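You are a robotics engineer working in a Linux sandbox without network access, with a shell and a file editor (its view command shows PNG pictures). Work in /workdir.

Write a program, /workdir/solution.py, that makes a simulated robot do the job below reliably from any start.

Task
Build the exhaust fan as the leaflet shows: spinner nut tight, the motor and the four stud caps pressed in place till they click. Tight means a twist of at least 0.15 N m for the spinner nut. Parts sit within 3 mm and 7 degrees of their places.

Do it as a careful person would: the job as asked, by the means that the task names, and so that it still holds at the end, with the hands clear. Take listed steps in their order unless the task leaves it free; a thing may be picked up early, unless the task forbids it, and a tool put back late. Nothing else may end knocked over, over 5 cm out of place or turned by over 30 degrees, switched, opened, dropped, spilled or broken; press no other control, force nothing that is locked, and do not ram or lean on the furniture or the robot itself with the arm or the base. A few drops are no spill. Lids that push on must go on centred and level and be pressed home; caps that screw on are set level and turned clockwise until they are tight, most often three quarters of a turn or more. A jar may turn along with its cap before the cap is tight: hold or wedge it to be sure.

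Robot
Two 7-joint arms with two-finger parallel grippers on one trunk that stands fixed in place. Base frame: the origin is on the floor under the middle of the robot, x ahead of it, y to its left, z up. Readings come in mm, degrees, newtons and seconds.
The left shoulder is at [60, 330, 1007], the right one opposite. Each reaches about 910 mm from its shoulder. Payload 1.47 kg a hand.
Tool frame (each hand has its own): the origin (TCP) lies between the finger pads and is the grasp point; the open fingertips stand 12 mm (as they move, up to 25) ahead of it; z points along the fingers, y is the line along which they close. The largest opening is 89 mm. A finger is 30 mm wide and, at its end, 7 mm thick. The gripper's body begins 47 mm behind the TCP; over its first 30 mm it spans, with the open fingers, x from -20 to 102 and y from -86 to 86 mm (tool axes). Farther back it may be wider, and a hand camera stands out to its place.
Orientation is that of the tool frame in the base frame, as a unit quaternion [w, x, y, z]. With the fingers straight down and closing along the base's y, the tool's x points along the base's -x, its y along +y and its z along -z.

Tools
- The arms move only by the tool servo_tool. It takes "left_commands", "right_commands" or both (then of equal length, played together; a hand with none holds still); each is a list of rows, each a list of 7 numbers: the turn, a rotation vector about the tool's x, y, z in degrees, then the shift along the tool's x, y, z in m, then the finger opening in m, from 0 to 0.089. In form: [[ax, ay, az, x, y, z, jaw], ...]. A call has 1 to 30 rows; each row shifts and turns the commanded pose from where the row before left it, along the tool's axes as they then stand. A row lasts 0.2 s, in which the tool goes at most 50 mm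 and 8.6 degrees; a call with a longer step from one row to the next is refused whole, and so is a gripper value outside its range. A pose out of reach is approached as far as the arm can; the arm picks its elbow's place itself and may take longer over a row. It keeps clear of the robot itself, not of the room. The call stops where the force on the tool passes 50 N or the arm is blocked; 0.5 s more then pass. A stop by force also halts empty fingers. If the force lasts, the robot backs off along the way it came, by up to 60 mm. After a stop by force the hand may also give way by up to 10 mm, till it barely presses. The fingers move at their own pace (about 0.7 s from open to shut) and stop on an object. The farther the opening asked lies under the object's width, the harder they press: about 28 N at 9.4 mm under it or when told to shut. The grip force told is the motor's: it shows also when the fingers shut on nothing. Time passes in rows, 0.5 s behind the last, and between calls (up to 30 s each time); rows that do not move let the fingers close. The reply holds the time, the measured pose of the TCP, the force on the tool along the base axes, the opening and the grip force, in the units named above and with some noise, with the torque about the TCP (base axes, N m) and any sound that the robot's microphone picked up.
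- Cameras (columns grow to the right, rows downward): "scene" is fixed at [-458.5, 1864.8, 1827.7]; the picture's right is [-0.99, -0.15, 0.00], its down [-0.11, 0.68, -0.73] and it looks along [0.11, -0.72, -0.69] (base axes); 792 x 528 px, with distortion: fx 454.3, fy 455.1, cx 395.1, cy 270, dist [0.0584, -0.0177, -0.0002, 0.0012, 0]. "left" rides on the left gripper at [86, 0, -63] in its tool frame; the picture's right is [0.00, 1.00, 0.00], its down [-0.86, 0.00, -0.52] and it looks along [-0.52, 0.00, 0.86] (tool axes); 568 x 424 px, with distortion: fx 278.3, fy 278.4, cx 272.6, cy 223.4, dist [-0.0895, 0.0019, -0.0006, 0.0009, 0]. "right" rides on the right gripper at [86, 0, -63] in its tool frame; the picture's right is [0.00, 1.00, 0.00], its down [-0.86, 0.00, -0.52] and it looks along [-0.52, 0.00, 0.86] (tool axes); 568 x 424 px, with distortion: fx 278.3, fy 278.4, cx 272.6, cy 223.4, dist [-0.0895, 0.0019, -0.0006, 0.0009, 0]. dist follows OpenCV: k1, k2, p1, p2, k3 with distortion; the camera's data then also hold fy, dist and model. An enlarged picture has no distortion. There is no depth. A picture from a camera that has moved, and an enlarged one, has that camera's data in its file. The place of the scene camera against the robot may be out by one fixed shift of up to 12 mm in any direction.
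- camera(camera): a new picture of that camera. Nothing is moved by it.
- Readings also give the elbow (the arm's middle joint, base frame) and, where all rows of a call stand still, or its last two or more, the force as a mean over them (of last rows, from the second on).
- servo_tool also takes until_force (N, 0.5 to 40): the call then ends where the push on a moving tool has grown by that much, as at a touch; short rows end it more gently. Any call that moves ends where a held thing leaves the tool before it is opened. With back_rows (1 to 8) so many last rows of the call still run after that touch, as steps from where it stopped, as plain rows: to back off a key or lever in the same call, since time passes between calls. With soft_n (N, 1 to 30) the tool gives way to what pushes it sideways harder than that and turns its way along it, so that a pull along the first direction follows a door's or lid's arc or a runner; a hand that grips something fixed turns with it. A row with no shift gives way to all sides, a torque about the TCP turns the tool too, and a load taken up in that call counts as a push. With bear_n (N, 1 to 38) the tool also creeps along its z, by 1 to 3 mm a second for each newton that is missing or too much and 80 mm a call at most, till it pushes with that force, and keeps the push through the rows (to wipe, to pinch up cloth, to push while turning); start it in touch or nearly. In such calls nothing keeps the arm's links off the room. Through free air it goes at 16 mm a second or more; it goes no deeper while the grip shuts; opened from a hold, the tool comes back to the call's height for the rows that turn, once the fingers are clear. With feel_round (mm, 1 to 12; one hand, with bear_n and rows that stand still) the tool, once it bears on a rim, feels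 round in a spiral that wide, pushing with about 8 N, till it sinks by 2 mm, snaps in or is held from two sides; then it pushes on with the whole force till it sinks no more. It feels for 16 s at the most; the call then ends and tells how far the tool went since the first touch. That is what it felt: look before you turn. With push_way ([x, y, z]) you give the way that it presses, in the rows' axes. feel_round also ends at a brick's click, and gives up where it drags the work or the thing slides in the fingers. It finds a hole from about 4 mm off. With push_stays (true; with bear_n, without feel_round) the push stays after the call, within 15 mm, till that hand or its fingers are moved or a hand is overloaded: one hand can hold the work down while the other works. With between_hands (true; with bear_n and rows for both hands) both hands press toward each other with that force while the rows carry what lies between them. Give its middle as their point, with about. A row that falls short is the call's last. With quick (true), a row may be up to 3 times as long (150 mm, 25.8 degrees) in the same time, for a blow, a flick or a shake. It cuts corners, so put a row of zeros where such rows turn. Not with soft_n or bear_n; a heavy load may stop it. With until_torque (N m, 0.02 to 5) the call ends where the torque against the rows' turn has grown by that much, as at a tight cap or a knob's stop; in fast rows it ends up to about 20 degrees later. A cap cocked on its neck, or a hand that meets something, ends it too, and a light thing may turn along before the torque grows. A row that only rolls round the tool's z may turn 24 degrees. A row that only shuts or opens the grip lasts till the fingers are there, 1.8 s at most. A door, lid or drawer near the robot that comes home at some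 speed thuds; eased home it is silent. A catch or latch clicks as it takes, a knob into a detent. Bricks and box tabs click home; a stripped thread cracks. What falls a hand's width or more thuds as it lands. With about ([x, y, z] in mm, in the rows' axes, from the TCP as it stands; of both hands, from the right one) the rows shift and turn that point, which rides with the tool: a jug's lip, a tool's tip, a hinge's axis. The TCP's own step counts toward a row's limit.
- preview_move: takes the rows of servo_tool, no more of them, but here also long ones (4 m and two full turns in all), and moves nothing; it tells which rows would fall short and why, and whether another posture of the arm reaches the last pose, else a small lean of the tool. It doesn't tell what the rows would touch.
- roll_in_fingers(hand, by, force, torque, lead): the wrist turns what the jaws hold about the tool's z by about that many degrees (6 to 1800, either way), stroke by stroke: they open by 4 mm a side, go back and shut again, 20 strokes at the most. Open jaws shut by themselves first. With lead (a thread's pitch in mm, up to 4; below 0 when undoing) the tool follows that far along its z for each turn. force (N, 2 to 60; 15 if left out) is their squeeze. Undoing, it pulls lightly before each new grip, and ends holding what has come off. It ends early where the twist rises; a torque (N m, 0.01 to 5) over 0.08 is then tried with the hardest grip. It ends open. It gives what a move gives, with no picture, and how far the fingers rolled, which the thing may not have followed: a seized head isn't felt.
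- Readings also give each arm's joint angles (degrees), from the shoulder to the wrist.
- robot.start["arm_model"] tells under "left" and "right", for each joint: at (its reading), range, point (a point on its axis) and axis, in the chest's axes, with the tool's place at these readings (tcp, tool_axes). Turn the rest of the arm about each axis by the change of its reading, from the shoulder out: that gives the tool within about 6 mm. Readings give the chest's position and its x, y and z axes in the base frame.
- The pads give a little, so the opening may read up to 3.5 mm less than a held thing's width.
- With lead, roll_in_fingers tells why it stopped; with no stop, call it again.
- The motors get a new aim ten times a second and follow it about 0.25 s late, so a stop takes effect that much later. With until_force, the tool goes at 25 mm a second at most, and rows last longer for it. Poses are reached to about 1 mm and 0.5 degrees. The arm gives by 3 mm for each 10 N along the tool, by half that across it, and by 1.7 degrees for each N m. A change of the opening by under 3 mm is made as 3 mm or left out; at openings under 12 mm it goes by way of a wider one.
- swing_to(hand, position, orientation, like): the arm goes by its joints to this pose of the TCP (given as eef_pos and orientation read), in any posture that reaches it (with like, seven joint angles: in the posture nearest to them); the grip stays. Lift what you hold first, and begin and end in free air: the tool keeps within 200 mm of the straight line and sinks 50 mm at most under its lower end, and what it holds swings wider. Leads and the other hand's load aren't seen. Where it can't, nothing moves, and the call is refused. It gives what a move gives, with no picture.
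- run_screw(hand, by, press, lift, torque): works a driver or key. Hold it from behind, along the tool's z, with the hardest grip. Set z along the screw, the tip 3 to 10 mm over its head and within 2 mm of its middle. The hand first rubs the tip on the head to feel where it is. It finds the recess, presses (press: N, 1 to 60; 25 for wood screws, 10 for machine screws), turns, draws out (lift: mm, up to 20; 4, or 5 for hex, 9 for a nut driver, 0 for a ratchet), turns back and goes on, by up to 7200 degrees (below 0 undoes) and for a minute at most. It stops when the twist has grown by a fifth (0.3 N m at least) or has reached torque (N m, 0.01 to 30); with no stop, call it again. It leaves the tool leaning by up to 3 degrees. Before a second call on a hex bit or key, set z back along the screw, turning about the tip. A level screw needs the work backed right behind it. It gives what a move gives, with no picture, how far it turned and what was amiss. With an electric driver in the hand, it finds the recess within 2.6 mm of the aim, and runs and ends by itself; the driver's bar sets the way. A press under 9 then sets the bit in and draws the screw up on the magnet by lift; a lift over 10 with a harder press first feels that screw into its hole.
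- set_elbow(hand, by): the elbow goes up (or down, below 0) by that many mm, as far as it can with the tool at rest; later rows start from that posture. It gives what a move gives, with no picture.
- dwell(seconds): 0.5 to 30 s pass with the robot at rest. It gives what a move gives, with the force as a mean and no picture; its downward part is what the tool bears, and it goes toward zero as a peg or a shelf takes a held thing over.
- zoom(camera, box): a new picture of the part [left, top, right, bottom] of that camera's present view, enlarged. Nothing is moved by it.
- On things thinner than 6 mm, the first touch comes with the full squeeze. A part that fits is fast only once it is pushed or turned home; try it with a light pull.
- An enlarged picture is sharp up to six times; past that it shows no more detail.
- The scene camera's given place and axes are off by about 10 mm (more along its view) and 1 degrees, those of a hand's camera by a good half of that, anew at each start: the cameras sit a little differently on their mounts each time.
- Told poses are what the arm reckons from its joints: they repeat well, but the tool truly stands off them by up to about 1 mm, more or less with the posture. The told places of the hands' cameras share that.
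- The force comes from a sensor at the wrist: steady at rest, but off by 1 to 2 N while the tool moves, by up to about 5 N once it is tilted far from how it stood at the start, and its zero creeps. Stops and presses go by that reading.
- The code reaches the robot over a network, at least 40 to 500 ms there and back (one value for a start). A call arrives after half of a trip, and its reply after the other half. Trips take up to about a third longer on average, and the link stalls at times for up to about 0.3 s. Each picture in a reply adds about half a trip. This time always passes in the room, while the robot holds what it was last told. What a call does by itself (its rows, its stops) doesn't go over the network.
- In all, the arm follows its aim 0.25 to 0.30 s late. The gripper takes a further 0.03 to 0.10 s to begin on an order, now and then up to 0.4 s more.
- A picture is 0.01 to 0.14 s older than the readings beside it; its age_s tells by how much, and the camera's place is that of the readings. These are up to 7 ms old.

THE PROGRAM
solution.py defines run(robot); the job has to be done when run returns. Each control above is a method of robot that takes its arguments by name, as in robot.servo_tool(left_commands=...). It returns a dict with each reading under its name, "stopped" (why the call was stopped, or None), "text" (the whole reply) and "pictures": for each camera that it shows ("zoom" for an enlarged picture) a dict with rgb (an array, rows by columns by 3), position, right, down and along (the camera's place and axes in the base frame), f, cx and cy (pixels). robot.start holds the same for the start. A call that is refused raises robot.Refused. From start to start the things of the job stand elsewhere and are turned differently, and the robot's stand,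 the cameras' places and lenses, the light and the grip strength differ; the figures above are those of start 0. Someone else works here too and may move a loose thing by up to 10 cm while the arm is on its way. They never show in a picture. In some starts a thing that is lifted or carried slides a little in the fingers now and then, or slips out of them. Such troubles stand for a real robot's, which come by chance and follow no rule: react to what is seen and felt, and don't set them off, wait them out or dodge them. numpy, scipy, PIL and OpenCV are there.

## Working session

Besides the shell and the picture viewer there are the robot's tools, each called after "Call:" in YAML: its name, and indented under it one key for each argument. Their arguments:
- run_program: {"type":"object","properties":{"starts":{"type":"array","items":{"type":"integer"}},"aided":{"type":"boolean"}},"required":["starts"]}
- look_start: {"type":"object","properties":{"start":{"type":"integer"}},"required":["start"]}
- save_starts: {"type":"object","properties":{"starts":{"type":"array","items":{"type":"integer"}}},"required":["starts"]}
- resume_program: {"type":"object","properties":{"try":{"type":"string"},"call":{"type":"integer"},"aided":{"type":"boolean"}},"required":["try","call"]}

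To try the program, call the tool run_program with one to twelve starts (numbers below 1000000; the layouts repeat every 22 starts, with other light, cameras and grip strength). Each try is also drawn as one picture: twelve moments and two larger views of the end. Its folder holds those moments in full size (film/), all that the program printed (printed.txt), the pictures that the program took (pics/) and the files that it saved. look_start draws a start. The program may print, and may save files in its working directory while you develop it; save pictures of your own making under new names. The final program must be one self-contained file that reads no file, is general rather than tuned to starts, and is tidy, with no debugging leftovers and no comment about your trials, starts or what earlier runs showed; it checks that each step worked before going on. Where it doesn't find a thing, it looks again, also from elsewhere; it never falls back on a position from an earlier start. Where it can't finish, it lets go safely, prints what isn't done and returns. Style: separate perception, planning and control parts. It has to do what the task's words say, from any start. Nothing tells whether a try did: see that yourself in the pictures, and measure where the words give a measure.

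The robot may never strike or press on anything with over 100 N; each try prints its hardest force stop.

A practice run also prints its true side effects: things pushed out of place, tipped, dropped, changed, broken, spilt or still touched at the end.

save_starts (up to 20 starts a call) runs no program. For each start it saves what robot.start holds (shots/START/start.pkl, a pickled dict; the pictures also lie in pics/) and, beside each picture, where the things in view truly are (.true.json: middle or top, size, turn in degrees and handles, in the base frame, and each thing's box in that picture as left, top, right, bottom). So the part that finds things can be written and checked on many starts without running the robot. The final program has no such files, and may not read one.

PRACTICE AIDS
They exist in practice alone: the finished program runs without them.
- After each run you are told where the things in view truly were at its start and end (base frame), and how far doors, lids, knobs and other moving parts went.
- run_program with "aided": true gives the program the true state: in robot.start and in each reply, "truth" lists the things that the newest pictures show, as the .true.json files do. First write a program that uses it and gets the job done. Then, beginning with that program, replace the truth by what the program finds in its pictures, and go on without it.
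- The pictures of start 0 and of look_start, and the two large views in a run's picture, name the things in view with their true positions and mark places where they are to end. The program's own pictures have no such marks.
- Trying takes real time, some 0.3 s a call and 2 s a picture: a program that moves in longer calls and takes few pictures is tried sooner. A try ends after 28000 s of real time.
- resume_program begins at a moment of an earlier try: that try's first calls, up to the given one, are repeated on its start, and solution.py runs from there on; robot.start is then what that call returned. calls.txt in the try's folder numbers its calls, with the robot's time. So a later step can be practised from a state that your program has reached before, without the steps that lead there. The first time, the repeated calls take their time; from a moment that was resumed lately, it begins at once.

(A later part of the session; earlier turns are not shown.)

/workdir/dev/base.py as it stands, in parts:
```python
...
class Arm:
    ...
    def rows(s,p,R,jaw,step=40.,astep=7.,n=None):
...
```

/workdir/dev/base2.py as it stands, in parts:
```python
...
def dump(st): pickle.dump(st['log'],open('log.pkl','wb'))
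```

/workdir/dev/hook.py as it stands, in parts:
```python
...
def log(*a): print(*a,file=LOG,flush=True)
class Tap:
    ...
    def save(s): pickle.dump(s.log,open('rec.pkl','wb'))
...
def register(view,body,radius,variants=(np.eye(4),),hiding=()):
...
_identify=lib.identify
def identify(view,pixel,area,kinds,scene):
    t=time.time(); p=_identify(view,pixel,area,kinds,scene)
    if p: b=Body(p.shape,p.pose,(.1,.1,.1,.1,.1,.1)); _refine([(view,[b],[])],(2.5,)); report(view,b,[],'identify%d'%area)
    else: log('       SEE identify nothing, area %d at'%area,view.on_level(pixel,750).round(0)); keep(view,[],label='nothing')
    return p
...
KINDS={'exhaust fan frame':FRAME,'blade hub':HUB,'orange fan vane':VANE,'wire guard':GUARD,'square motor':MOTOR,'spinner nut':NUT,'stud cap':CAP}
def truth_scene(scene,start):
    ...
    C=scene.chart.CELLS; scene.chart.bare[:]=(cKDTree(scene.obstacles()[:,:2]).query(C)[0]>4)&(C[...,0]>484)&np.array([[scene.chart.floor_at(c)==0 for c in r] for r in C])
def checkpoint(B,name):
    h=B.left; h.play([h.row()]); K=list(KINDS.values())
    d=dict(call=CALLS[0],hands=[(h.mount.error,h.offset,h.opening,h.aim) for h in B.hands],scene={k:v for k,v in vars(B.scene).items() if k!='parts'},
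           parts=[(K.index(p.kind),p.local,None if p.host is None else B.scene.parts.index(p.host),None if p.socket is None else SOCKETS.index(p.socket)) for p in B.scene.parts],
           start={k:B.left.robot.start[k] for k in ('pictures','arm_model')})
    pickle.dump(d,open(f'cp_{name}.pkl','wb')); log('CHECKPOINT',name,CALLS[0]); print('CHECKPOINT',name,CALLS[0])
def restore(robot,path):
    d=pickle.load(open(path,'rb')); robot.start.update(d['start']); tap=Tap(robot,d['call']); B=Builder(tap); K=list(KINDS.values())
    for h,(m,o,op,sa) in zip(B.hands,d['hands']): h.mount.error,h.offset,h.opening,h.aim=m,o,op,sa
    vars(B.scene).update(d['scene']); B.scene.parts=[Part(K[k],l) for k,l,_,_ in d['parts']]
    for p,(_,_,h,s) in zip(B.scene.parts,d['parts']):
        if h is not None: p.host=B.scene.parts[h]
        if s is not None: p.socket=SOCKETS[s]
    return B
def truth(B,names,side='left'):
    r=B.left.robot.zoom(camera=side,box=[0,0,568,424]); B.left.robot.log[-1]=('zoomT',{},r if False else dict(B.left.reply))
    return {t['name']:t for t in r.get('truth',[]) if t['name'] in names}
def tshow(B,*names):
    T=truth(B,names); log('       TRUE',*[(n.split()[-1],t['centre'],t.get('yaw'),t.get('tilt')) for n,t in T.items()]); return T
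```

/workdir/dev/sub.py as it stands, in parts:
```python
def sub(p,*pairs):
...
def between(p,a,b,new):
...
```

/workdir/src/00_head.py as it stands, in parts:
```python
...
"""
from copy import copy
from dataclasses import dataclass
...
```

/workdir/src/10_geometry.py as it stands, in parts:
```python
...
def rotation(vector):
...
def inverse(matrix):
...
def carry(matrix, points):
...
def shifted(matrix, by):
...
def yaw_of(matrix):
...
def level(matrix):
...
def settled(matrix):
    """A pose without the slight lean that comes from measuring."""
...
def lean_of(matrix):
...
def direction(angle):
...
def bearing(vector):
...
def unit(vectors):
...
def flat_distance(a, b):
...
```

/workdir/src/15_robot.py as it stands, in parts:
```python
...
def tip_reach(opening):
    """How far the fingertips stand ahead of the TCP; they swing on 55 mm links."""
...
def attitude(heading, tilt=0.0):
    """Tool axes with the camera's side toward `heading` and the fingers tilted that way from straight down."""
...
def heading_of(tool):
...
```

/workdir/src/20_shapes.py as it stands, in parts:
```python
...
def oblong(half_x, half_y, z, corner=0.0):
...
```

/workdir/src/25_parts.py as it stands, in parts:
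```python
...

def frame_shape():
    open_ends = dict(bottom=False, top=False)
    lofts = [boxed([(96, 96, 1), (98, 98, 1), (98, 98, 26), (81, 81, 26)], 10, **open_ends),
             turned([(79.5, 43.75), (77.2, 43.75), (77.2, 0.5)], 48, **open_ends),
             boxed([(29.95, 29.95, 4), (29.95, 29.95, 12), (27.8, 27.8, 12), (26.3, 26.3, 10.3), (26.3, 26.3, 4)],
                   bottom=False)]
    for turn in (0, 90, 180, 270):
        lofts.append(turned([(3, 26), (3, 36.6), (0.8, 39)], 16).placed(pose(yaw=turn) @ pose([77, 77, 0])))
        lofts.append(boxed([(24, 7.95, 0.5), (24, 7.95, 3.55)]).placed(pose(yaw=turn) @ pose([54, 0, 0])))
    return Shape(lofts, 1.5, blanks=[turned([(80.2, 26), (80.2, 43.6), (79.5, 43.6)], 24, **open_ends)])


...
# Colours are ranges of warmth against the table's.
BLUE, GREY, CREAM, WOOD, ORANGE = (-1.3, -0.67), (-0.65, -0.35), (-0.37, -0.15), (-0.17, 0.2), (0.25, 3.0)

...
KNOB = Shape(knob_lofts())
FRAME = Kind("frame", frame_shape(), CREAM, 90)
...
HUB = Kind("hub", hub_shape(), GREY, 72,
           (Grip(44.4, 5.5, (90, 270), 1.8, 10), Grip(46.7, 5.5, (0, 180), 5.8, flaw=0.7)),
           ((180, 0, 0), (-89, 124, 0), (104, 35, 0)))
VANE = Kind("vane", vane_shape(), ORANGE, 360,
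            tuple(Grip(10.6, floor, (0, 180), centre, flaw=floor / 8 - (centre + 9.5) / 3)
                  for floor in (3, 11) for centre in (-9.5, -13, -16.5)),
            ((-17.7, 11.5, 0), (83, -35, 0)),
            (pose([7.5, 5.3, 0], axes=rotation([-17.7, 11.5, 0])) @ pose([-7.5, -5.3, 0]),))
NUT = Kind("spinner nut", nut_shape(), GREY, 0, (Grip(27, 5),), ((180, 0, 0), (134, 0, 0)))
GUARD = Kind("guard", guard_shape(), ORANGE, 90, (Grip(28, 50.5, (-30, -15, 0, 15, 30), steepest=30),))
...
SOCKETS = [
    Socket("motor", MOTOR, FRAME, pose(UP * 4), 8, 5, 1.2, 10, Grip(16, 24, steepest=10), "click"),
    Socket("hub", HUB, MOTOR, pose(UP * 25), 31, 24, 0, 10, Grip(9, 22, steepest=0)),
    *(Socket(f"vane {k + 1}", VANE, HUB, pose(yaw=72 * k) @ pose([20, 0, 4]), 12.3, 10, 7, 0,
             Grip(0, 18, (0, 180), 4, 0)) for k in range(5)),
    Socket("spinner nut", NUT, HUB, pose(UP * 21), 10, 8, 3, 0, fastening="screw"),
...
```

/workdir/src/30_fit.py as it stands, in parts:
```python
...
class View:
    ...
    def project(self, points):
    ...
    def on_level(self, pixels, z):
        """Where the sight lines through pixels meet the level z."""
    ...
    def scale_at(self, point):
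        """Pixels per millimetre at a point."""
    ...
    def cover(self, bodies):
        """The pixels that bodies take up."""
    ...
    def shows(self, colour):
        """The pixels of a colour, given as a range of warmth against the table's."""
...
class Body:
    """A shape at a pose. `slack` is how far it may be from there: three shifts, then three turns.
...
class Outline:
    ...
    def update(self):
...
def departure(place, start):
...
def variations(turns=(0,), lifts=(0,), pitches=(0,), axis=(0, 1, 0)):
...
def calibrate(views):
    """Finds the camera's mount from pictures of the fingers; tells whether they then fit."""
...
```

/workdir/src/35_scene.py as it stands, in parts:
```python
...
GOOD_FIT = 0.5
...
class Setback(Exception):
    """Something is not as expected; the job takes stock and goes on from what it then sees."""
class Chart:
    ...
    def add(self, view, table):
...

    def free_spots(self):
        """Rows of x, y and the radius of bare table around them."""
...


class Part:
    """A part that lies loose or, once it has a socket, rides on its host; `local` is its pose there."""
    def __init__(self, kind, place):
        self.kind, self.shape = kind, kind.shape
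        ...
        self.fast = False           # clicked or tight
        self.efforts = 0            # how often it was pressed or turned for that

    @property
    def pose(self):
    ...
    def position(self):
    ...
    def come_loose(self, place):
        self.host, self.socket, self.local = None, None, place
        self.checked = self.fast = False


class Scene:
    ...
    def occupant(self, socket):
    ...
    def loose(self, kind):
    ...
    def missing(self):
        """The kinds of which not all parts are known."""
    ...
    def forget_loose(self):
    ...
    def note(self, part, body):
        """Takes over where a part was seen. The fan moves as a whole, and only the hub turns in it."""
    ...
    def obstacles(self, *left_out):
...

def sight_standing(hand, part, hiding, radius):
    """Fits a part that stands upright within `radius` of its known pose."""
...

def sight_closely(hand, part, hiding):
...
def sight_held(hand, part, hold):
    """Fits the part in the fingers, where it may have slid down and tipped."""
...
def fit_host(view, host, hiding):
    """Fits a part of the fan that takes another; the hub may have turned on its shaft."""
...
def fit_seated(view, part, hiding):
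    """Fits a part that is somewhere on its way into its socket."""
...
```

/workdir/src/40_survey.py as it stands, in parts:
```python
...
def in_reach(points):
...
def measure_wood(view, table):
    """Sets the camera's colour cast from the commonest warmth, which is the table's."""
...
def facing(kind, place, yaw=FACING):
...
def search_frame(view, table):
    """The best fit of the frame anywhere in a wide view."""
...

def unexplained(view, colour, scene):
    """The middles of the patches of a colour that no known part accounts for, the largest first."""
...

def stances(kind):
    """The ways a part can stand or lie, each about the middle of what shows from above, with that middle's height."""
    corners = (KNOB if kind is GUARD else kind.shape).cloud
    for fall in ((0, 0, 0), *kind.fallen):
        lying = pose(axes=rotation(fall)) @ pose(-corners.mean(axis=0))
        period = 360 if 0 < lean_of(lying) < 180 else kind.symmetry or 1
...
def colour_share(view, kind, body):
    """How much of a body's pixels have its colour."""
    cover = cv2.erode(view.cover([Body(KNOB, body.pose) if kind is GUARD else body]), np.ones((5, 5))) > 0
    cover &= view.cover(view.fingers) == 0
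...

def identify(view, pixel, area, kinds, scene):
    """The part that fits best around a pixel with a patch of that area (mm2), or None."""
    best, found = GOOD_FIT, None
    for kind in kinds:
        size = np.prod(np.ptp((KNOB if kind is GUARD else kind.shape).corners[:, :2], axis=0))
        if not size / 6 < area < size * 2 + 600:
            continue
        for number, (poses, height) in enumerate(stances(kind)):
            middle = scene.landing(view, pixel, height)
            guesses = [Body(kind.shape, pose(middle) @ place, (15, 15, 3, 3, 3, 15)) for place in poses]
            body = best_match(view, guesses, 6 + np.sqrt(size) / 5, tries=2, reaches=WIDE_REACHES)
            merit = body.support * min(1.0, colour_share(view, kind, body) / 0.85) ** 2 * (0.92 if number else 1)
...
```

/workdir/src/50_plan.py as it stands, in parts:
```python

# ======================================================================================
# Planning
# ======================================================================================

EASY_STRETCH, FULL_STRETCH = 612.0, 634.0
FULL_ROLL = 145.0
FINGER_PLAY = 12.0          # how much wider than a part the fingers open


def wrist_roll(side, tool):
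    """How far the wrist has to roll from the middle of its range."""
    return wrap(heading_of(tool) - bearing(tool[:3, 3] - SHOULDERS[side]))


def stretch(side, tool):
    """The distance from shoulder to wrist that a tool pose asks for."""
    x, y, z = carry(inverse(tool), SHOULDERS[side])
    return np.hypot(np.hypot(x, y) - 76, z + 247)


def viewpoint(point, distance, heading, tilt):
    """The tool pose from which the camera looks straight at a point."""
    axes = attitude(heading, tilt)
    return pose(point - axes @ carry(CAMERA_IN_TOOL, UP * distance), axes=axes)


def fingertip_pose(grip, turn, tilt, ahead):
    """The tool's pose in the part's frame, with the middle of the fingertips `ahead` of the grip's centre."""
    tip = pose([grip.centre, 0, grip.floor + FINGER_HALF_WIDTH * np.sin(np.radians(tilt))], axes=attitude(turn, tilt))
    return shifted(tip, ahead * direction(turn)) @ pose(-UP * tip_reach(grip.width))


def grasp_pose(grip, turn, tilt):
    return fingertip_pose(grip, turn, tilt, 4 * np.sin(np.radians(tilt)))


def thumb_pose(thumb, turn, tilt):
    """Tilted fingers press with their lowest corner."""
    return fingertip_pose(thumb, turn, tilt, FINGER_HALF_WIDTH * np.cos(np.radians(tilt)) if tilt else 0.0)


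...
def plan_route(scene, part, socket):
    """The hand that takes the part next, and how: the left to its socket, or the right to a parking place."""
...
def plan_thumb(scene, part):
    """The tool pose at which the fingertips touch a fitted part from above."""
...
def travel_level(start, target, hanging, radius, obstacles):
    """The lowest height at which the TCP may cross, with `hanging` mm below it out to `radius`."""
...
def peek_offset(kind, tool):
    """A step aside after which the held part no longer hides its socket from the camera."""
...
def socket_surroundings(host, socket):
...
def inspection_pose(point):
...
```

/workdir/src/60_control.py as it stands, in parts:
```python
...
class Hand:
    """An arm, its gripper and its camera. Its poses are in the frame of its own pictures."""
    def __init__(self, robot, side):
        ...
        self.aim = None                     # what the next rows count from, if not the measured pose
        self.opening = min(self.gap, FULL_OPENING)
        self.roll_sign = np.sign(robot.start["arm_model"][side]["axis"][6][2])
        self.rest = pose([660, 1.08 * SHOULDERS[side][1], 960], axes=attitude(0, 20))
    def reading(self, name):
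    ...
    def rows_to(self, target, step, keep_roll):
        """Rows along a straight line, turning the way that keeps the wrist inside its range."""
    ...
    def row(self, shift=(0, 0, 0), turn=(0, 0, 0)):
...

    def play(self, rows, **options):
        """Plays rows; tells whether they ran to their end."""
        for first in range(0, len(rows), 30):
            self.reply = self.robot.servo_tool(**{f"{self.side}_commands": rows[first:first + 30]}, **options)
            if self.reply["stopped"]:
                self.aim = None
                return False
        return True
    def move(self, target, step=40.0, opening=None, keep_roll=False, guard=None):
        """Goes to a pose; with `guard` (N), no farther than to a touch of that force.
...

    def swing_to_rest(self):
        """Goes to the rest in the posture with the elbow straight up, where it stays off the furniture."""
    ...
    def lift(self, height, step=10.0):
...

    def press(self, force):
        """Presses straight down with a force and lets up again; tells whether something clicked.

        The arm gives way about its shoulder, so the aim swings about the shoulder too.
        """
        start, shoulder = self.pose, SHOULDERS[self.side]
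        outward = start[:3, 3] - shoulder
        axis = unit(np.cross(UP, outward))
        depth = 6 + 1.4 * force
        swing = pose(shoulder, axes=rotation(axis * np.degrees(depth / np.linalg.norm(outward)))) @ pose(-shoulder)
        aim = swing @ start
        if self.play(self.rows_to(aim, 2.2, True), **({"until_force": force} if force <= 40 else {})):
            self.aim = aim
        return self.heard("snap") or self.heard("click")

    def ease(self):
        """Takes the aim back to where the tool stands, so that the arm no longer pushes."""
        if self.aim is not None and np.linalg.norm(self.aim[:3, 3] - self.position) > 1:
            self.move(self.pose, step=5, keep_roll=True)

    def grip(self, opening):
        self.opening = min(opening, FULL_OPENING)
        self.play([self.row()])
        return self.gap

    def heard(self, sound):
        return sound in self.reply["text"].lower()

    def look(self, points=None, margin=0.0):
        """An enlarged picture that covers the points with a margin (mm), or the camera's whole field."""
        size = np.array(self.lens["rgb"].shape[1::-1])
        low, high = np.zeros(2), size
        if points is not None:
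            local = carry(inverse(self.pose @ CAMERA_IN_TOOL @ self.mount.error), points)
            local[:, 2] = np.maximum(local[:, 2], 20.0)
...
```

View /tmp/v.png

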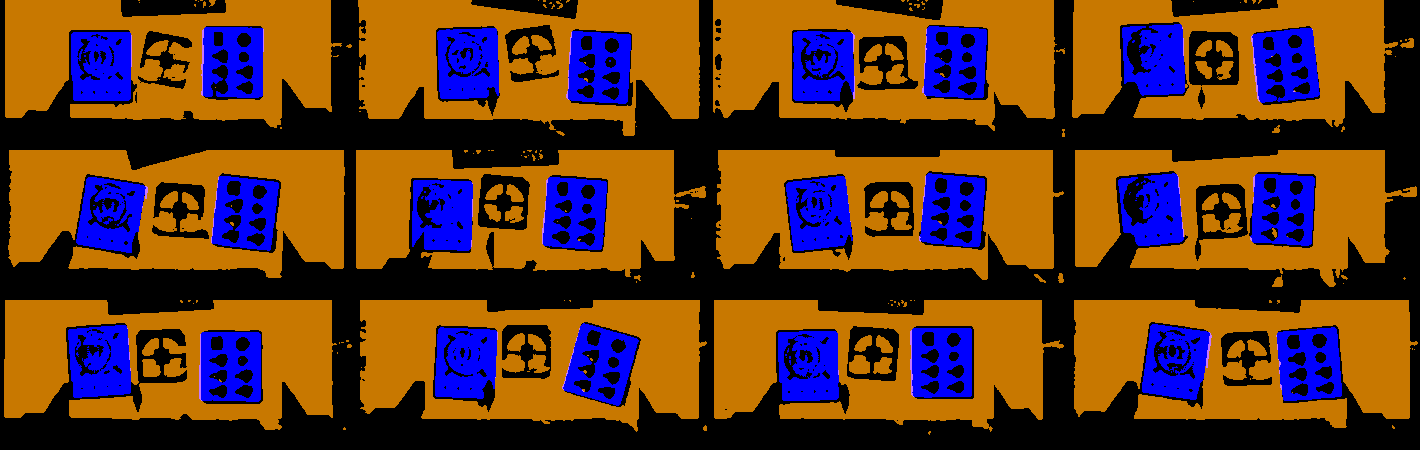

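```bash
cd /workdir/dev; python - <<'E'
from sub import *
sub('25_parts.py','(-0.65, -0.35), (-0.37, -0.15)','(-0.67, -0.36), (-0.4, -0.15)')
sub('35_scene.py','''    def free_spots(self):''','''    def on_table(self, point):
        top = cv2.morphologyEx(self.bare | self.blue, cv2.MORPH_OPEN, np.ones((11, 11)))
        outline = cv2.convexHull(np.float32(self.CELLS[top > 0])) if top.any() else None
        return outline is not None and cv2.pointPolygonTest(outline, (float(point[0]), float(point[1])), False) > 0

    def free_spots(self):''')
between('40_survey.py','def unexplained','def stances','''def emblem(kind):
    """What shows of a part in its colour."""
    return KNOB if kind is GUARD else kind.shape


def may_be(kind, area):
    """Whether a patch of an area (mm2) can be a part of a kind."""
    size = np.prod(np.ptp(emblem(kind).corners[:, :2], axis=0))
    return size / 5 < area < size * 2 + 400


def unexplained(view, colour, scene, radius):
    """Areas and places of the patches of a colour, near the view's middle, that no known part accounts for."""
    middle = view.on_level(view.centre, scene.table)
    scale = view.scale_at(middle)
    known = [Body(emblem(part.kind), part.pose) if part.socket else part
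             for part in scene.others(scene.frame) if part.kind.colour is colour or not part.socket]
    disc = cv2.getStructuringElement(cv2.MORPH_ELLIPSE, (2 * int(3.5 * scale) + 1,) * 2)
    mask = np.uint8(view.shows(colour)) & ~cv2.dilate(view.cover([*known, *view.fingers]), disc)
    _, _, stats, pixels = cv2.connectedComponentsWithStats(cv2.morphologyEx(mask, cv2.MORPH_OPEN, disc))
    patches = [(area / scale ** 2, view.on_level(pixel, scene.table + 15))
               for area, pixel in zip(stats[1:, 4], pixels[1:])]
    return [(area, point) for area, point in sorted(patches, key=lambda patch: -patch[0])
            if flat_distance(point, middle) < radius and in_reach(point) and scene.chart.on_table(point)]


''')
sub('40_survey.py','''    corners = (KNOB if kind is GUARD else kind.shape).cloud
''','','pose(-corners.mean(axis=0))','pose(-emblem(kind).cloud.mean(axis=0))','view.cover([Body(KNOB, body.pose) if kind is GUARD else body])','view.cover([Body(emblem(kind), body.pose)])',
'''def identify(view, pixel, area, kinds, scene):
    """The part that fits best around a pixel with a patch of that area (mm2), or None."""''','''def identify(view, pixel, kinds, scene):
    """The part that fits best around a pixel, or None."""''',
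'''        size = np.prod(np.ptp((KNOB if kind is GUARD else kind.shape).corners[:, :2], axis=0))
        if not size / 6 < area < size * 2 + 600:
            continue
''','''        radius = 6 + np.ptp(emblem(kind).corners[:, 0]) / 5
''','6 + np.sqrt(size) / 5, tries','radius, tries')
sub('/workdir/dev/hook.py','pixel,area,kinds','pixel,kinds',"'identify%d'%area","'identify'","'       SEE identify nothing, area %d at'%area","'       SEE identify nothing',[k.name for k in kinds]")
# ---- planning
open('/workdir/src/50_plan.py','a').write('''

def plan_drag(scene):
    """The tool pose on the frame's ring and the shift that bring the fan within the left hand's upright reach."""
    frame = scene.frame
    toward = (SHOULDERS["left"] - frame.position) * [1, 1, 0]
    away = np.linalg.norm(toward)
    if away <= UPRIGHT_REACH:
        return None
    wanted = np.clip(away - 40, UPRIGHT_REACH - 14, UPRIGHT_REACH - 2)
    fan = [part for part in scene.parts if part is frame or part.socket]
    others = cKDTree(scene.obstacles(*fan)[:, :2])
    outline = carry(frame.pose, frame.shape.cloud)[:, :2]
    options = []
    for swerve in range(-40, 41, 5):
        way = direction(bearing(toward) + swerve)
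        ahead = toward @ way
        length = ahead - np.sqrt(ahead ** 2 - away ** 2 + wanted ** 2)
        room = min(others.query(outline + way[:2] * length * share)[0].min() for share in (0.5, 1))
        options.append((length + 2 * max(0.0, 8 - room), way, length))
    _, way, length = min(options, key=lambda option: option[0])
    tool = pose(frame.position + way * RING_RADIUS + UP * 57, axes=attitude(bearing(-way) + 90))
    return tool, way * length
''')
sub('50_plan.py','''FULL_ROLL = 145.0
''','''FULL_ROLL = 145.0
UPRIGHT_REACH = 692.0       # how far from the left shoulder the fan's axis may be
''')
sub('25_parts.py','''def frame_shape():''','''RING_RADIUS = 78.7


def frame_shape():''')
# ---- hand
sub('60_control.py','''    def play(self, rows, **options):
        """Plays rows; tells whether they ran to their end."""
        for first in range(0, len(rows), 30):
            self.reply = self.robot.servo_tool(**{f"{self.side}_commands": rows[first:first + 30]}, **options)
''','''    def play(self, rows, **options):
        """Plays rows; tells whether they ran to their end."""
        for first in range(0, len(rows), 30):
            self.reply = self.robot.servo_tool(**{f"{self.side}_commands": rows[first:first + 30]}, **options)
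            self.clicks += any(line.startswith("heard") and ("snap" in line or "click" in line)
                               for line in self.reply["text"].splitlines())
''','''        self.opening = min(self.gap, FULL_OPENING)
''','''        self.clicks = 0
        self.opening = min(self.gap, FULL_OPENING)
''','''    def swing_to_rest(self):''','''    def go(self, target, step=40.0, opening=None, keep_roll=False):
        """A move through free air that has to arrive."""
        self.move(target, step, opening, keep_roll)
        if self.reply["stopped"] or np.linalg.norm(self.position - target[:3, 3]) > 10:
            raise Setback(f"the {self.side} hand did not get there: {self.reply['stopped'] or 'out of reach'}")

    def swing_to_rest(self):''')
between('60_control.py','    def press(self','    def ease','''    def press(self, force):
        """Presses straight down with a force and lets up again.

        The arm gives way about its shoulder, so the aim swings about the shoulder too.
        """
        start, shoulder = self.pose, SHOULDERS[self.side]
        outward = start[:3, 3] - shoulder
        axis = unit(np.cross(UP, outward))

        def aim(depth):
            turn = rotation(axis * np.degrees(depth / np.linalg.norm(outward)))
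            return pose(shoulder, axes=turn) @ pose(-shoulder) @ start

        stages = [(10 + 1.4 * force, {"until_force": min(force, 40)})]
        if force > 40:
            stages.insert(0, (3 + force - 40, {}))
        for depth, options in stages:
            if not self.play(self.rows_to(aim(depth), 2.4, True), **options):
                break
            self.aim = aim(depth)

    def screw_down(self, torque, pitch):
        """Turns what the fingers hold onto its thread; tells whether the twist rose to the torque."""
        self.play([self.row()] * 3, bear_n=3)
        self.play([self.row(turn=(0, 0, 10))] * 9, bear_n=4, until_torque=0.1)
        self.play([self.row()] * 3, bear_n=1)
        for _ in range(5):
            self.reply = self.robot.roll_in_fingers(hand=self.side, by=720, force=20, torque=torque, lead=pitch)
            self.aim, self.opening = None, self.gap
            if self.reply["stopped"] or "stopped" in self.reply["text"]:
                return "torque asked" in self.reply["text"]
        return False

''')
sub('60_control.py','''    def heard(self, sound):
        return sound in self.reply["text"].lower()

''','')
open('/workdir/src/70_job.py','w').write('''

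# ======================================================================================
# Control: moving about, looking around and handling parts
# ======================================================================================

STATIONS = [("left", 360), ("right", -180), ("left", 100), ("right", -40), ("left", 230), ("right", -400),
            ("left", 580)]


@dataclass
class Load:
    """A part in a hand; `hold` is the tool's pose in the part's frame, `origin` where the part was taken."""

    hand: Hand
    part: Part
    hold: np.ndarray
    origin: np.ndarray

    @property
    def pose(self):
        return self.hand.pose @ inverse(self.hold)

    @property
    def held(self):
        return any(grip.width - 4 < self.hand.gap < grip.width + 2 for grip in self.part.kind.grips)

    def check(self):
        if not self.held:
            raise Setback(f"the {self.part.kind.name} is not in the fingers")


class Handler:
    def __init__(self, robot):
        self.left, self.right = Hand(robot, "left"), Hand(robot, "right")
        self.hands = {"left": self.left, "right": self.right}
        self.scene = Scene()
        self.load = None

    def prepare(self, hand):
        """Takes a hand to its rest and calibrates its camera on its fingers."""
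        hand.swing_to_rest()
        for tilt in (20, 5, 35):
            hand.move(pose(hand.rest[:3, 3], axes=attitude(0, tilt)))
            views = []
            for opening in (30, 80):
                hand.grip(opening)
                hand.play([hand.row()])
                tips = list(product((-16, 16), (-opening / 2 - 10, opening / 2 + 10), (-5, tip_reach(opening))))
                views.append(hand.look(carry(hand.pose, tips), 15))
            if calibrate(views):
                return

    def withdraw(self, hand):
        if flat_distance(hand.position, hand.rest[:3, 3]) > 20 or hand.position[2] < self.scene.table + 130:
            hand.lift(max(0.0, self.scene.table + 140 - hand.position[2]), step=25)
            hand.move(hand.rest)
            if np.abs(hand.reading("joint angles")[[0, 2]]).max() > 15:
                hand.swing_to_rest()

    def travel(self, hand, target, opening=None):
        """Takes the empty hand to a pose, over everything on the table, once the other hand is out of the way."""
        self.withdraw(self.right if hand is self.left else self.left)
        height = travel_level(hand.position, target[:3, 3], 50, 70, self.scene.obstacles())
        if hand.position[2] < height - 1:
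            hand.lift(height - hand.position[2], step=25)
        hand.go(shifted(target, UP * max(0.0, height - target[2, 3])), opening=opening)
        if target[2, 3] < height - 1:
            hand.go(target, step=20)

    def overlook(self, side, y):
        """Takes a camera straight above the table; gives its whole view, which goes into the chart."""
        hand, scene = self.hands[side], self.scene
        self.travel(hand, viewpoint([670, y, scene.table], 310, 0, CAMERA_PITCH), opening=FULL_OPENING)
        view = hand.look()
        if hand.mount.wood_warmth is None:
            measure_wood(view, scene.table)
        scene.chart.add(view, scene.table)
        return view

    def find_frame(self):
        scene = self.scene
        for side, y in STATIONS[2:5]:
            rough = search_frame(self.overlook(side, y), scene.table)
            if scene.frame is None:
                scene.parts.append(Part(FRAME, level(facing(FRAME, rough.pose))))
            frame = scene.frame
            frame.local = level(facing(FRAME, rough.pose, yaw_of(frame.pose)))
            body = sight_frame(self.hands[side], frame, scene.others(frame))
            if body.support > GOOD_FIT:
                frame.local, scene.table = level(body.pose), body.pose[2, 3]
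                return
        raise Setback("the frame is not seen")

    def survey(self):
        """Finds the frame and every loose part anew, from more places as long as some are missing."""
        scene = self.scene
        scene.forget_loose()
        self.find_frame()
        for number, (side, y) in enumerate(STATIONS):
            if number >= 2 and not scene.missing():
                break
            hand, middle = self.hands[side], [680, y, scene.table]
            self.overlook(side, y)
            for opening in (FULL_OPENING, 0):
                hand.grip(opening)
                view = hand.look(carry(pose(middle), oblong(180, 220, 0)))
                scene.chart.add(view, scene.table)
                self.name_patches(hand, view)

    def name_patches(self, hand, view):
        """Looks closely at each patch of a view that may be a missing part."""
        scene = self.scene
        for colour in (ORANGE, GREY):
            for area, point in unexplained(view, colour, scene, 280):
                kinds = [kind for kind in scene.missing() if kind.colour is colour and may_be(kind, area)]
                known = any(flat_distance(point, part.corners.mean(axis=0)) < 12 for part in scene.parts
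                            if part.kind in kinds and part.socket is None)
                if kinds and not known:
                    close = hand.look([point], 125 if GUARD in kinds else 35 + np.sqrt(area) / 2)
                    part = identify(close, close.project(point), kinds, scene)
                    if part:
                        scene.parts.append(part)

    def pick(self, hand, part, transfer):
        """Grips a loose part."""
        kind, grip, others = part.kind, transfer.grip, self.scene.others(part)

        def above(height):
            return settled(part.pose) @ pose(UP * (kind.height - grip.floor + height)) @ transfer.hold

        self.travel(hand, above(50), opening=70)
        self.scene.note(part, sight_standing(hand, part, others, 12))
        hand.go(above(6), 20, grip.width + FINGER_PLAY)
        self.scene.note(part, sight_closely(hand, part, others))
        if not hand.move(settled(part.pose) @ transfer.hold, step=5, guard=8):
            raise Setback(f"the fingers don't get down beside the {kind.name}")
        hand.grip(0)
        self.load = Load(hand, part, inverse(part.pose) @ hand.pose, part.pose)
        self.load.check()

    def take_across(self, place):
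        """Carries the held part to a pose, just clear of what stands on the way."""
        load = self.load
        hand, target = load.hand, place @ load.hold
        corners = carry(place, load.part.shape.corners) - target[:3, 3]
        hanging = hand.position[2] - load.pose[2, 3] + 8
        radius = max(np.hypot(*corners[:, :2].T).max(), hand.gap / 2 + 25)
        height = travel_level(hand.position, target[:3, 3], hanging, radius, self.scene.obstacles(load.part))
        height = max(height, target[2, 3])
        if hand.position[2] < height - 1:
            hand.go(shifted(hand.pose, UP * (height - hand.position[2])), step=10, keep_roll=True)
            load.check()
        hand.go(shifted(target, UP * (height - target[2, 3])), step=25)
        load.check()
        if target[2, 3] < height - 1:
            hand.go(target, step=10)
            load.check()

    def measure_hold(self):
        load = self.load
        self.scene.note(load.part, sight_held(load.hand, load.part, load.hold))
        load.hold = inverse(load.part.pose) @ load.hand.pose

    def put_down(self, place):
        load = self.load
        self.take_across(shifted(place, UP * 20))
        with suppress(Setback):
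            self.measure_hold()
        load.hand.move(shifted(place @ load.hold, -UP), step=4, guard=10)
        load.part.local = level(load.pose) @ load.part.kind.rest[0]
        self.let_go()

    def let_go(self):
        hand, part = self.load.hand, self.load.part
        self.load = None
        hand.ease()
        hand.grip(hand.gap + FINGER_PLAY)
        hand.lift(max(20.0, part.corners[:, 2].max() + 35 - hand.position[2]), step=15)

    def free_hands(self):
        """Puts back what is held and takes both hands up, away from the table."""
        if self.load and self.load.held:
            with suppress(Setback):
                self.put_down(self.load.origin)
        if self.load and self.load.held:
            self.load.hand.move(shifted(self.load.hand.pose, -UP * 150), step=5, keep_roll=True, guard=6)
            self.let_go()
        self.load = None
        for hand in self.hands.values():
            hand.ease()
            if hand.opening == 0 and hand.gap > 2:
                hand.grip(hand.gap + FINGER_PLAY)
            self.withdraw(hand)


# ======================================================================================
# Control: building the fan
# ======================================================================================

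PLACE_TOLERANCE, LEAN_TOLERANCE = 3.0, 10.0
NUT_TORQUE, NUT_PITCH = 0.22, 1.0
PRESSES = [(25, 0), (40, 0), (48, 1.5), (48, -1.5)]     # force, and how far ahead of the part's middle
NUDGES = [(0, 0, 0), (0, 0, 0), (0.8, 0, 0), (-0.8, 0, 0), (0, 0.8, 0), (0, -0.8, 0)]
MOST_EFFORTS = 3
MOST_SETBACKS = 14


class Builder(Handler):
    def draw_near(self):
        """Draws the frame by its ring to where the left hand can work on it upright."""
        hand, scene = self.left, self.scene
        for _ in range(2):
            plan = plan_drag(scene)
            if plan is None or any(part.kind is VANE and part.socket for part in scene.parts):
                return
            tool, shift = plan
            self.travel(hand, shifted(tool, UP * 20), opening=20)
            if not hand.move(tool, step=5, guard=8):
                raise Setback("the fingers don't get down over the frame's ring")
            if hand.grip(0) < 1.5:
                raise Setback("the frame's ring is not in the fingers")
            start = hand.position
            hand.move(shifted(hand.pose, shift), step=5, keep_roll=True, guard=20)
            scene.frame.local = shifted(scene.frame.local, (hand.position - start) * [1, 1, 0])
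            hand.ease()
            hand.grip(20)
            hand.lift(30)
            self.travel(hand, shifted(inspection_pose(scene.frame.position), UP * 60), opening=FULL_OPENING)
            scene.note(scene.frame, sight_frame(hand, scene.frame, scene.others(scene.frame)))

    def fetch(self, socket):
        """Gets a part for a socket into the left hand; gives the pose that it is to take."""
        for _ in range(4):
            parts = self.scene.loose(socket.kind)
            if not parts:
                raise Setback(f"no loose {socket.kind.name} is seen")
            part = min(parts, key=lambda p: flat_distance(p.position, SHOULDERS["left"]))
            side, transfer = plan_route(self.scene, part, socket)
            self.pick(self.hands[side], part, transfer)
            if side == "left":
                return transfer.goal
            self.put_down(transfer.goal)
        raise Setback(f"the {socket.kind.name} stays out of the left hand's reach")

    def insert(self, socket, goal):
        """Lowers the held part into its socket, measuring anew whenever it catches on the entry."""
        load, scene = self.load, self.scene
        hand, part, host = load.hand, load.part, scene.first(socket.host)
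        local = level(inverse(host.pose) @ goal)
        for nudge in NUDGES:
            above = shifted(host.pose @ local, UP * (socket.entry + 22))
            self.take_across(shifted(above, peek_offset(part.kind, above @ load.hold)))
            self.measure_hold()
            body = fit_host(hand.look(socket_surroundings(host, socket), 6), host, scene.others(host))
            scene.note(host, body)
            home = shifted(level(body.pose @ local) @ load.hold, nudge)
            for height, step in ((socket.entry + 14, 10), (socket.entry + 7, 4)):
                hand.go(shifted(home, UP * height), step)
            clicks = hand.clicks
            if hand.move(shifted(home, UP * (socket.entry + 2.5)), step=2.5, guard=6):
                hand.move(shifted(home, UP * socket.release), step=2.5, guard=6)
            load.check()
            height = hand.position[2] - home[2, 3]
            if height < socket.caught:
                part.host, part.socket, part.local = host, socket, local
                part.fast = hand.clicks > clicks
                self.let_go()
                return part
            hand.lift(socket.entry + 22 - height)
        raise Setback(f"the {part.kind.name} does not go in")

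    def inspect(self, part):
        """Looks at a fitted part and what it sits on; gives how high it is over its place, or None if it is off it."""
        hand, scene = self.left, self.scene
        self.travel(hand, inspection_pose(part.position), opening=FULL_OPENING)
        view = hand.look(np.vstack([carry(part.pose, oblong(45, 45, 0)), part.corners]), 6)
        for base in [scene.frame, *([part.host] if part.host.kind is HUB else [])]:
            seen = fit_host(view, base, scene.others(base))
            scene.note(base, seen)
        body = fit_seated(view, part, scene.others(part))
        off = departure(body.pose, seen.pose @ inverse(base.pose) @ part.pose)
        if part.fast:
            return off[2] if body.support > GOOD_FIT else 0.0
        if body.support < GOOD_FIT:
            part.come_loose(part.pose)
            raise Setback(f"the {part.kind.name} is not seen in its place")
        if np.hypot(*off[:2]) > PLACE_TOLERANCE or lean_of(body.pose) > LEAN_TOLERANCE or off[2] > part.socket.caught:
            part.come_loose(body.pose)
            return None
        return off[2]

    def press_home(self, part, presses, rise):
        """Presses a part with the fingertips, harder each time; tells whether it clicked."""
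        hand, tool = self.left, shifted(plan_thumb(self.scene, part), UP * rise)
        self.travel(hand, shifted(tool, UP * 14), opening=part.socket.thumb.width)
        clicks = hand.clicks
        for force, ahead in presses:
            hand.move(shifted(tool, UP * 3 + ahead * direction(heading_of(tool))), step=5, guard=5)
            hand.press(force)
            hand.ease()
            hand.lift(6)
            if hand.clicks > clicks:
                break
        hand.lift(34)
        return hand.clicks > clicks

    def tighten(self, nut, rise):
        """Screws the nut down; tells whether it is tight."""
        hand, grip = self.left, NUT.grips[0]
        upright = pose(nut.position + UP * rise, bearing(nut.position - SHOULDERS["left"]))
        tool = upright @ grasp_pose(grip, 0, 0)
        self.travel(hand, shifted(tool, UP * 25), opening=grip.width + FINGER_PLAY)
        if not hand.move(tool, step=5, guard=8):
            raise Setback("the fingers don't get down beside the spinner nut")
        if abs(hand.grip(0) - grip.width) > 4:
            raise Setback("the spinner nut is not in the fingers")
        tight = hand.screw_down(NUT_TORQUE, NUT_PITCH)
        hand.grip(grip.width + FINGER_PLAY + 6)
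        hand.lift(35)
        return tight

    def complete(self, socket):
        """Fills a socket and works on its part till it is seen to be home and, if need be, is fast."""
        for _ in range(2 * MOST_EFFORTS + 2):
            part = self.scene.occupant(socket)
            if part is None:
                self.draw_near()
                part = self.insert(socket, self.fetch(socket))
            if part.checked:
                return
            rise = self.inspect(part)
            if rise is None:
                continue
            if socket.fastening == "screw" and rise > 2:
                part.fast = False
            if (part.fast if socket.fastening else rise < 1.5) or part.efforts >= MOST_EFFORTS:
                part.checked = True
                part.faulty = not part.fast if socket.fastening else rise > PLACE_TOLERANCE
                return
            part.efforts += 1
            if socket.fastening == "screw":
                part.fast = self.tighten(part, rise)
            elif socket.fastening == "click":
                part.fast = self.press_home(part, PRESSES, rise)
            else:
                self.press_home(part, [(5 + 5 * part.efforts, 0)], rise)
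        raise Setback(f"the {socket.name} does not stay in its place")

    def recover(self):
        """Frees the hands; parts that nothing holds in place yet are to be looked at again."""
        self.free_hands()
        nut = self.scene.occupant(next(socket for socket in SOCKETS if socket.kind is NUT))
        for part in self.scene.parts:
            if part.kind is VANE and nut is None:
                part.checked = False

    def build(self):
        for hand in self.hands.values():
            self.prepare(hand)
        for _ in range(MOST_SETBACKS):
            try:
                self.survey()
                for socket in SOCKETS:
                    self.complete(socket)
                return
            except Setback as setback:
                print(f"Looking again: {setback}.")
                self.recover()

    def unfinished(self):
        parts = {socket.name: self.scene.occupant(socket) for socket in SOCKETS}
        return [name for name, part in parts.items() if part is None or not part.checked or part.faulty]


def run(robot):
    builder = Builder(robot)
    try:
        builder.build()
    except robot.Refused as refusal:
        print(f"The robot refused a move: {refusal}")
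    builder.free_hands()
    unfinished = builder.unfinished()
    print(f"Not done: {', '.join(unfinished)}." if unfinished else "The fan is built.")
''')
sub('00_head.py','from copy','from contextlib import suppress\nfrom copy')
sub('35_scene.py','''        self.efforts = 0            # how often it was pressed or turned for that
''','''        self.efforts = 0            # how often it was pressed or turned
        self.faulty = False         # given up on
''','''        self.checked = self.fast = False
''','''        self.checked = self.fast = self.faulty = False
        self.efforts = 0
''','''def sight_standing(''','''def sight_frame(hand, frame, hiding):
    body = Body(frame.shape, frame.pose, (8, 8, 3, 0.3, 0.3, 5))
    return register(hand.look(body.corners, 10), body, 8, variations((-4, -2, 0, 2, 4)), hiding)


def sight_standing(''')
between('/workdir/dev/hook.py','def checkpoint','def truth(','''def checkpoint(B,name):
    h=B.left; h.play([h.row()]); K=list(KINDS.values())
    d=dict(call=CALLS[0],hands=[(vars(h.mount),h.offset,h.opening,h.aim) for h in B.hands.values()],table=B.scene.table,chart=vars(B.scene.chart),
           parts=[(K.index(p.kind),p.local,None if p.host is None else B.scene.parts.index(p.host),None if p.socket is None else SOCKETS.index(p.socket),(p.checked,p.fast,p.efforts,p.faulty)) for p in B.scene.parts],
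           start={k:B.left.robot.start[k] for k in ('pictures','arm_model')})
    pickle.dump(d,open(f'cp_{CALLS[0]}.pkl','wb')); log('CHECKPOINT',name,CALLS[0])
def restore(robot,path):
    d=pickle.load(open(path,'rb')); robot.start.update(d['start']); tap=Tap(robot,d['call']); B=Builder(tap); K=list(KINDS.values())
    for h,(m,o,op,sa) in zip(B.hands.values(),d['hands']): vars(h.mount).update(m); h.offset,h.opening,h.aim=o,op,sa
    B.scene.table=d['table']; vars(B.scene.chart).update(d['chart']); B.scene.parts=[Part(K[p[0]],p[1]) for p in d['parts']]
    for p,(_,_,h,s,f) in zip(B.scene.parts,d['parts']):
        if h is not None: p.host=B.scene.parts[h]
        if s is not None: p.socket=SOCKETS[s]
        p.checked,p.fast,p.efforts,p.faulty=f
    return B
def _wrap(name,before=None,after=None):
    f=getattr(Builder,name)
    def g(self,*a):
        if before: before(self,*a)
        try: r=f(self,*a)
        except Setback as e: log('SETBACK in',name,e); raise
        if after: after(self,r,*a)
        return r
    setattr(Builder,name,g)
def _cp(B,socket):
    p=B.scene.occupant(socket)
    if not(p and p.checked): checkpoint(B,socket.name)
_wrap('complete',_cp); _wrap('survey',lambda B:checkpoint(B,'survey'),lambda B,r:log('SURVEYED table %.1f missing'%B.scene.table,[k.name for k in B.scene.missing()],'trays',len(B.scene.chart.trays)))
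_wrap('inspect',None,lambda B,r,p:log('INSPECTED',p.kind.name,r if r is None else round(r,1)))
_wrap('pick',lambda B,h,p,t:log('PICK',h.side,p.kind.name,p.position.round(0),'lean %.0f cost %.1f tilt %.0f'%(lean_of(p.pose),t.cost,180-lean_of(t.hold)),t.grip.floor,t.grip.centre))
def main(robot):
    tap=Tap(robot)
    try: lib.run(tap)
    finally: tap.save()
def resume(robot,path,survey=False):
    B=restore(robot,path); B.prepare=lambda h:None; real=B.survey
    if not survey: B.survey=lambda:setattr(B,'survey',real)
    try: B.build(); B.free_hands(); print('not done:',B.unfinished())
    finally: B.left.robot.save()
''')
E
cat > t9.py <<'E'
from hook import *
for s in range(22):
    sc=Scene(); truth_scene(sc,s); p=plan_drag(sc)
    if p: print(s,flat_distance(sc.frame.position,SHOULDERS['left']).__round__(),p[1].round(0),np.linalg.norm(p[1]).round(0),len(sc.chart.trays))
E
python t9.py; cd ..; cat > solution.py <<'E'
import sys; sys.path.insert(0,'/workdir/dev')
from hook import main as run
E
```

```text
2 729 [-37.  14.   0.] 40.0 1
5 706 [-26.  11.   0.] 28.0 0
6 701 [-22.   5.   0.] 23.0 1
7 712 [-32.  13.   0.] 34.0 1
9 699 [-20.   6.   0.] 21.0 2
10 727 [-38.  13.   0.] 40.0 1
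11 713 [-32.  13.   0.] 35.0 1
13 694 [-15.   6.   0.] 16.0 1
14 710 [-31.   9.   0.] 32.0 2
15 722 [-37.  14.   0.] 40.0 2
16 732 [-39.  14.   0.] 42.0 2
17 706 [-25.  12.   0.] 28.0 2
18 718 [-37.  16.   0.] 40.0 2
```

Call:
run_program:
  starts: [1]

```text
start 1: the program ran to its end; ended at 684 s after 641 calls; force stops 1, the hardest at 65 N; side effects: none; picture: runs/024_start1/film.png
truly, at the start (base frame, mm): exhaust fan frame middle [717.0, 116.0, 762.0], turned -101.0 degrees; blade hub middle [799.0, -199.0, 755.0], turned -91.0 degrees; orange fan vane middle [608.0, -101.0, 753.0], turned -91.0 degrees; orange fan vane middle [607.0, -201.0, 753.0], turned -91.0 degrees; orange fan vane middle [670.0, -102.0, 753.0], turned -91.0 degrees; orange fan vane middle [669.0, -202.0, 753.0], turned -91.0 degrees; orange fan vane middle [732.0, -102.0, 753.0], turned -91.0 degrees; wire guard middle [722.0, 375.0, 776.0], turned -90.0 degrees; square motor middle [800.0, -93.0, 772.0], turned -91.0 degrees; spinner nut middle [731.0, -199.0, 753.0], turned -91.0 degrees; stud cap middle [590.0, 450.0, 751.0], turned -90.0 degrees; stud cap middle [590.0, 400.0, 751.0], turned -90.0 degrees; stud cap middle [590.0, 350.0, 751.0], turned -90.0 degrees; stud cap middle [590.0, 300.0, 751.0], turned -90.0 degrees
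truly, at the end (base frame, mm): exhaust fan frame middle [705.0, 118.0, 762.0], turned -101.0 degrees; blade hub middle [705.0, 117.0, 780.0], turned -101.0 degrees; orange fan vane middle [608.0, -101.0, 753.0], turned -90.0 degrees; orange fan vane middle [607.0, -201.0, 753.0], turned -91.0 degrees; orange fan vane middle [670.0, -102.0, 753.0], turned -90.0 degrees; orange fan vane middle [669.0, -202.0, 753.0], turned -91.0 degrees; orange fan vane middle [732.0, -102.0, 753.0], turned -91.0 degrees; wire guard middle [722.0, 375.0, 776.0], turned -90.0 degrees; square motor middle [705.0, 118.0, 772.0], turned -101.0 degrees; spinner nut middle [731.0, -199.0, 753.0], turned -91.0 degrees; stud cap middle [590.0, 450.0, 751.0], turned -90.0 degrees; stud cap middle [590.0, 400.0, 751.0], turned -90.0 degrees; stud cap middle [590.0, 350.0, 751.0], turned -90.0 degrees; stud cap middle [590.0, 300.0, 751.0], turned -90.0 degrees; guard tray middle [690.0, 375.0, 746.0], turned -90.0 degrees; vane tray middle [707.0, -151.0, 747.0], turned -91.0 degrees
Looking again: the motor is not seen where it should be.
Looking again: no way to take the vane.
Looking again: no way to take the vane.
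Looking again: no way to take the vane.
Looking again: no way to take the vane.
Looking again: no way to take the vane.
Looking again: no way to take the vane.
Looking again: no way to take the vane.
Looking again: no way to take the vane.
Looking again: no way to take the vane.
Looking again: no way to take the vane.
Looking again: no way to take the vane.
Looking again: no way to take the vane.
Looking again: no way to take the vane.
Not done: vane 1, vane 2, vane 3, vane 4, vane 5, spinner nut, guard, stud cap 1, stud cap 2, stud cap 3, stud cap 4.
```

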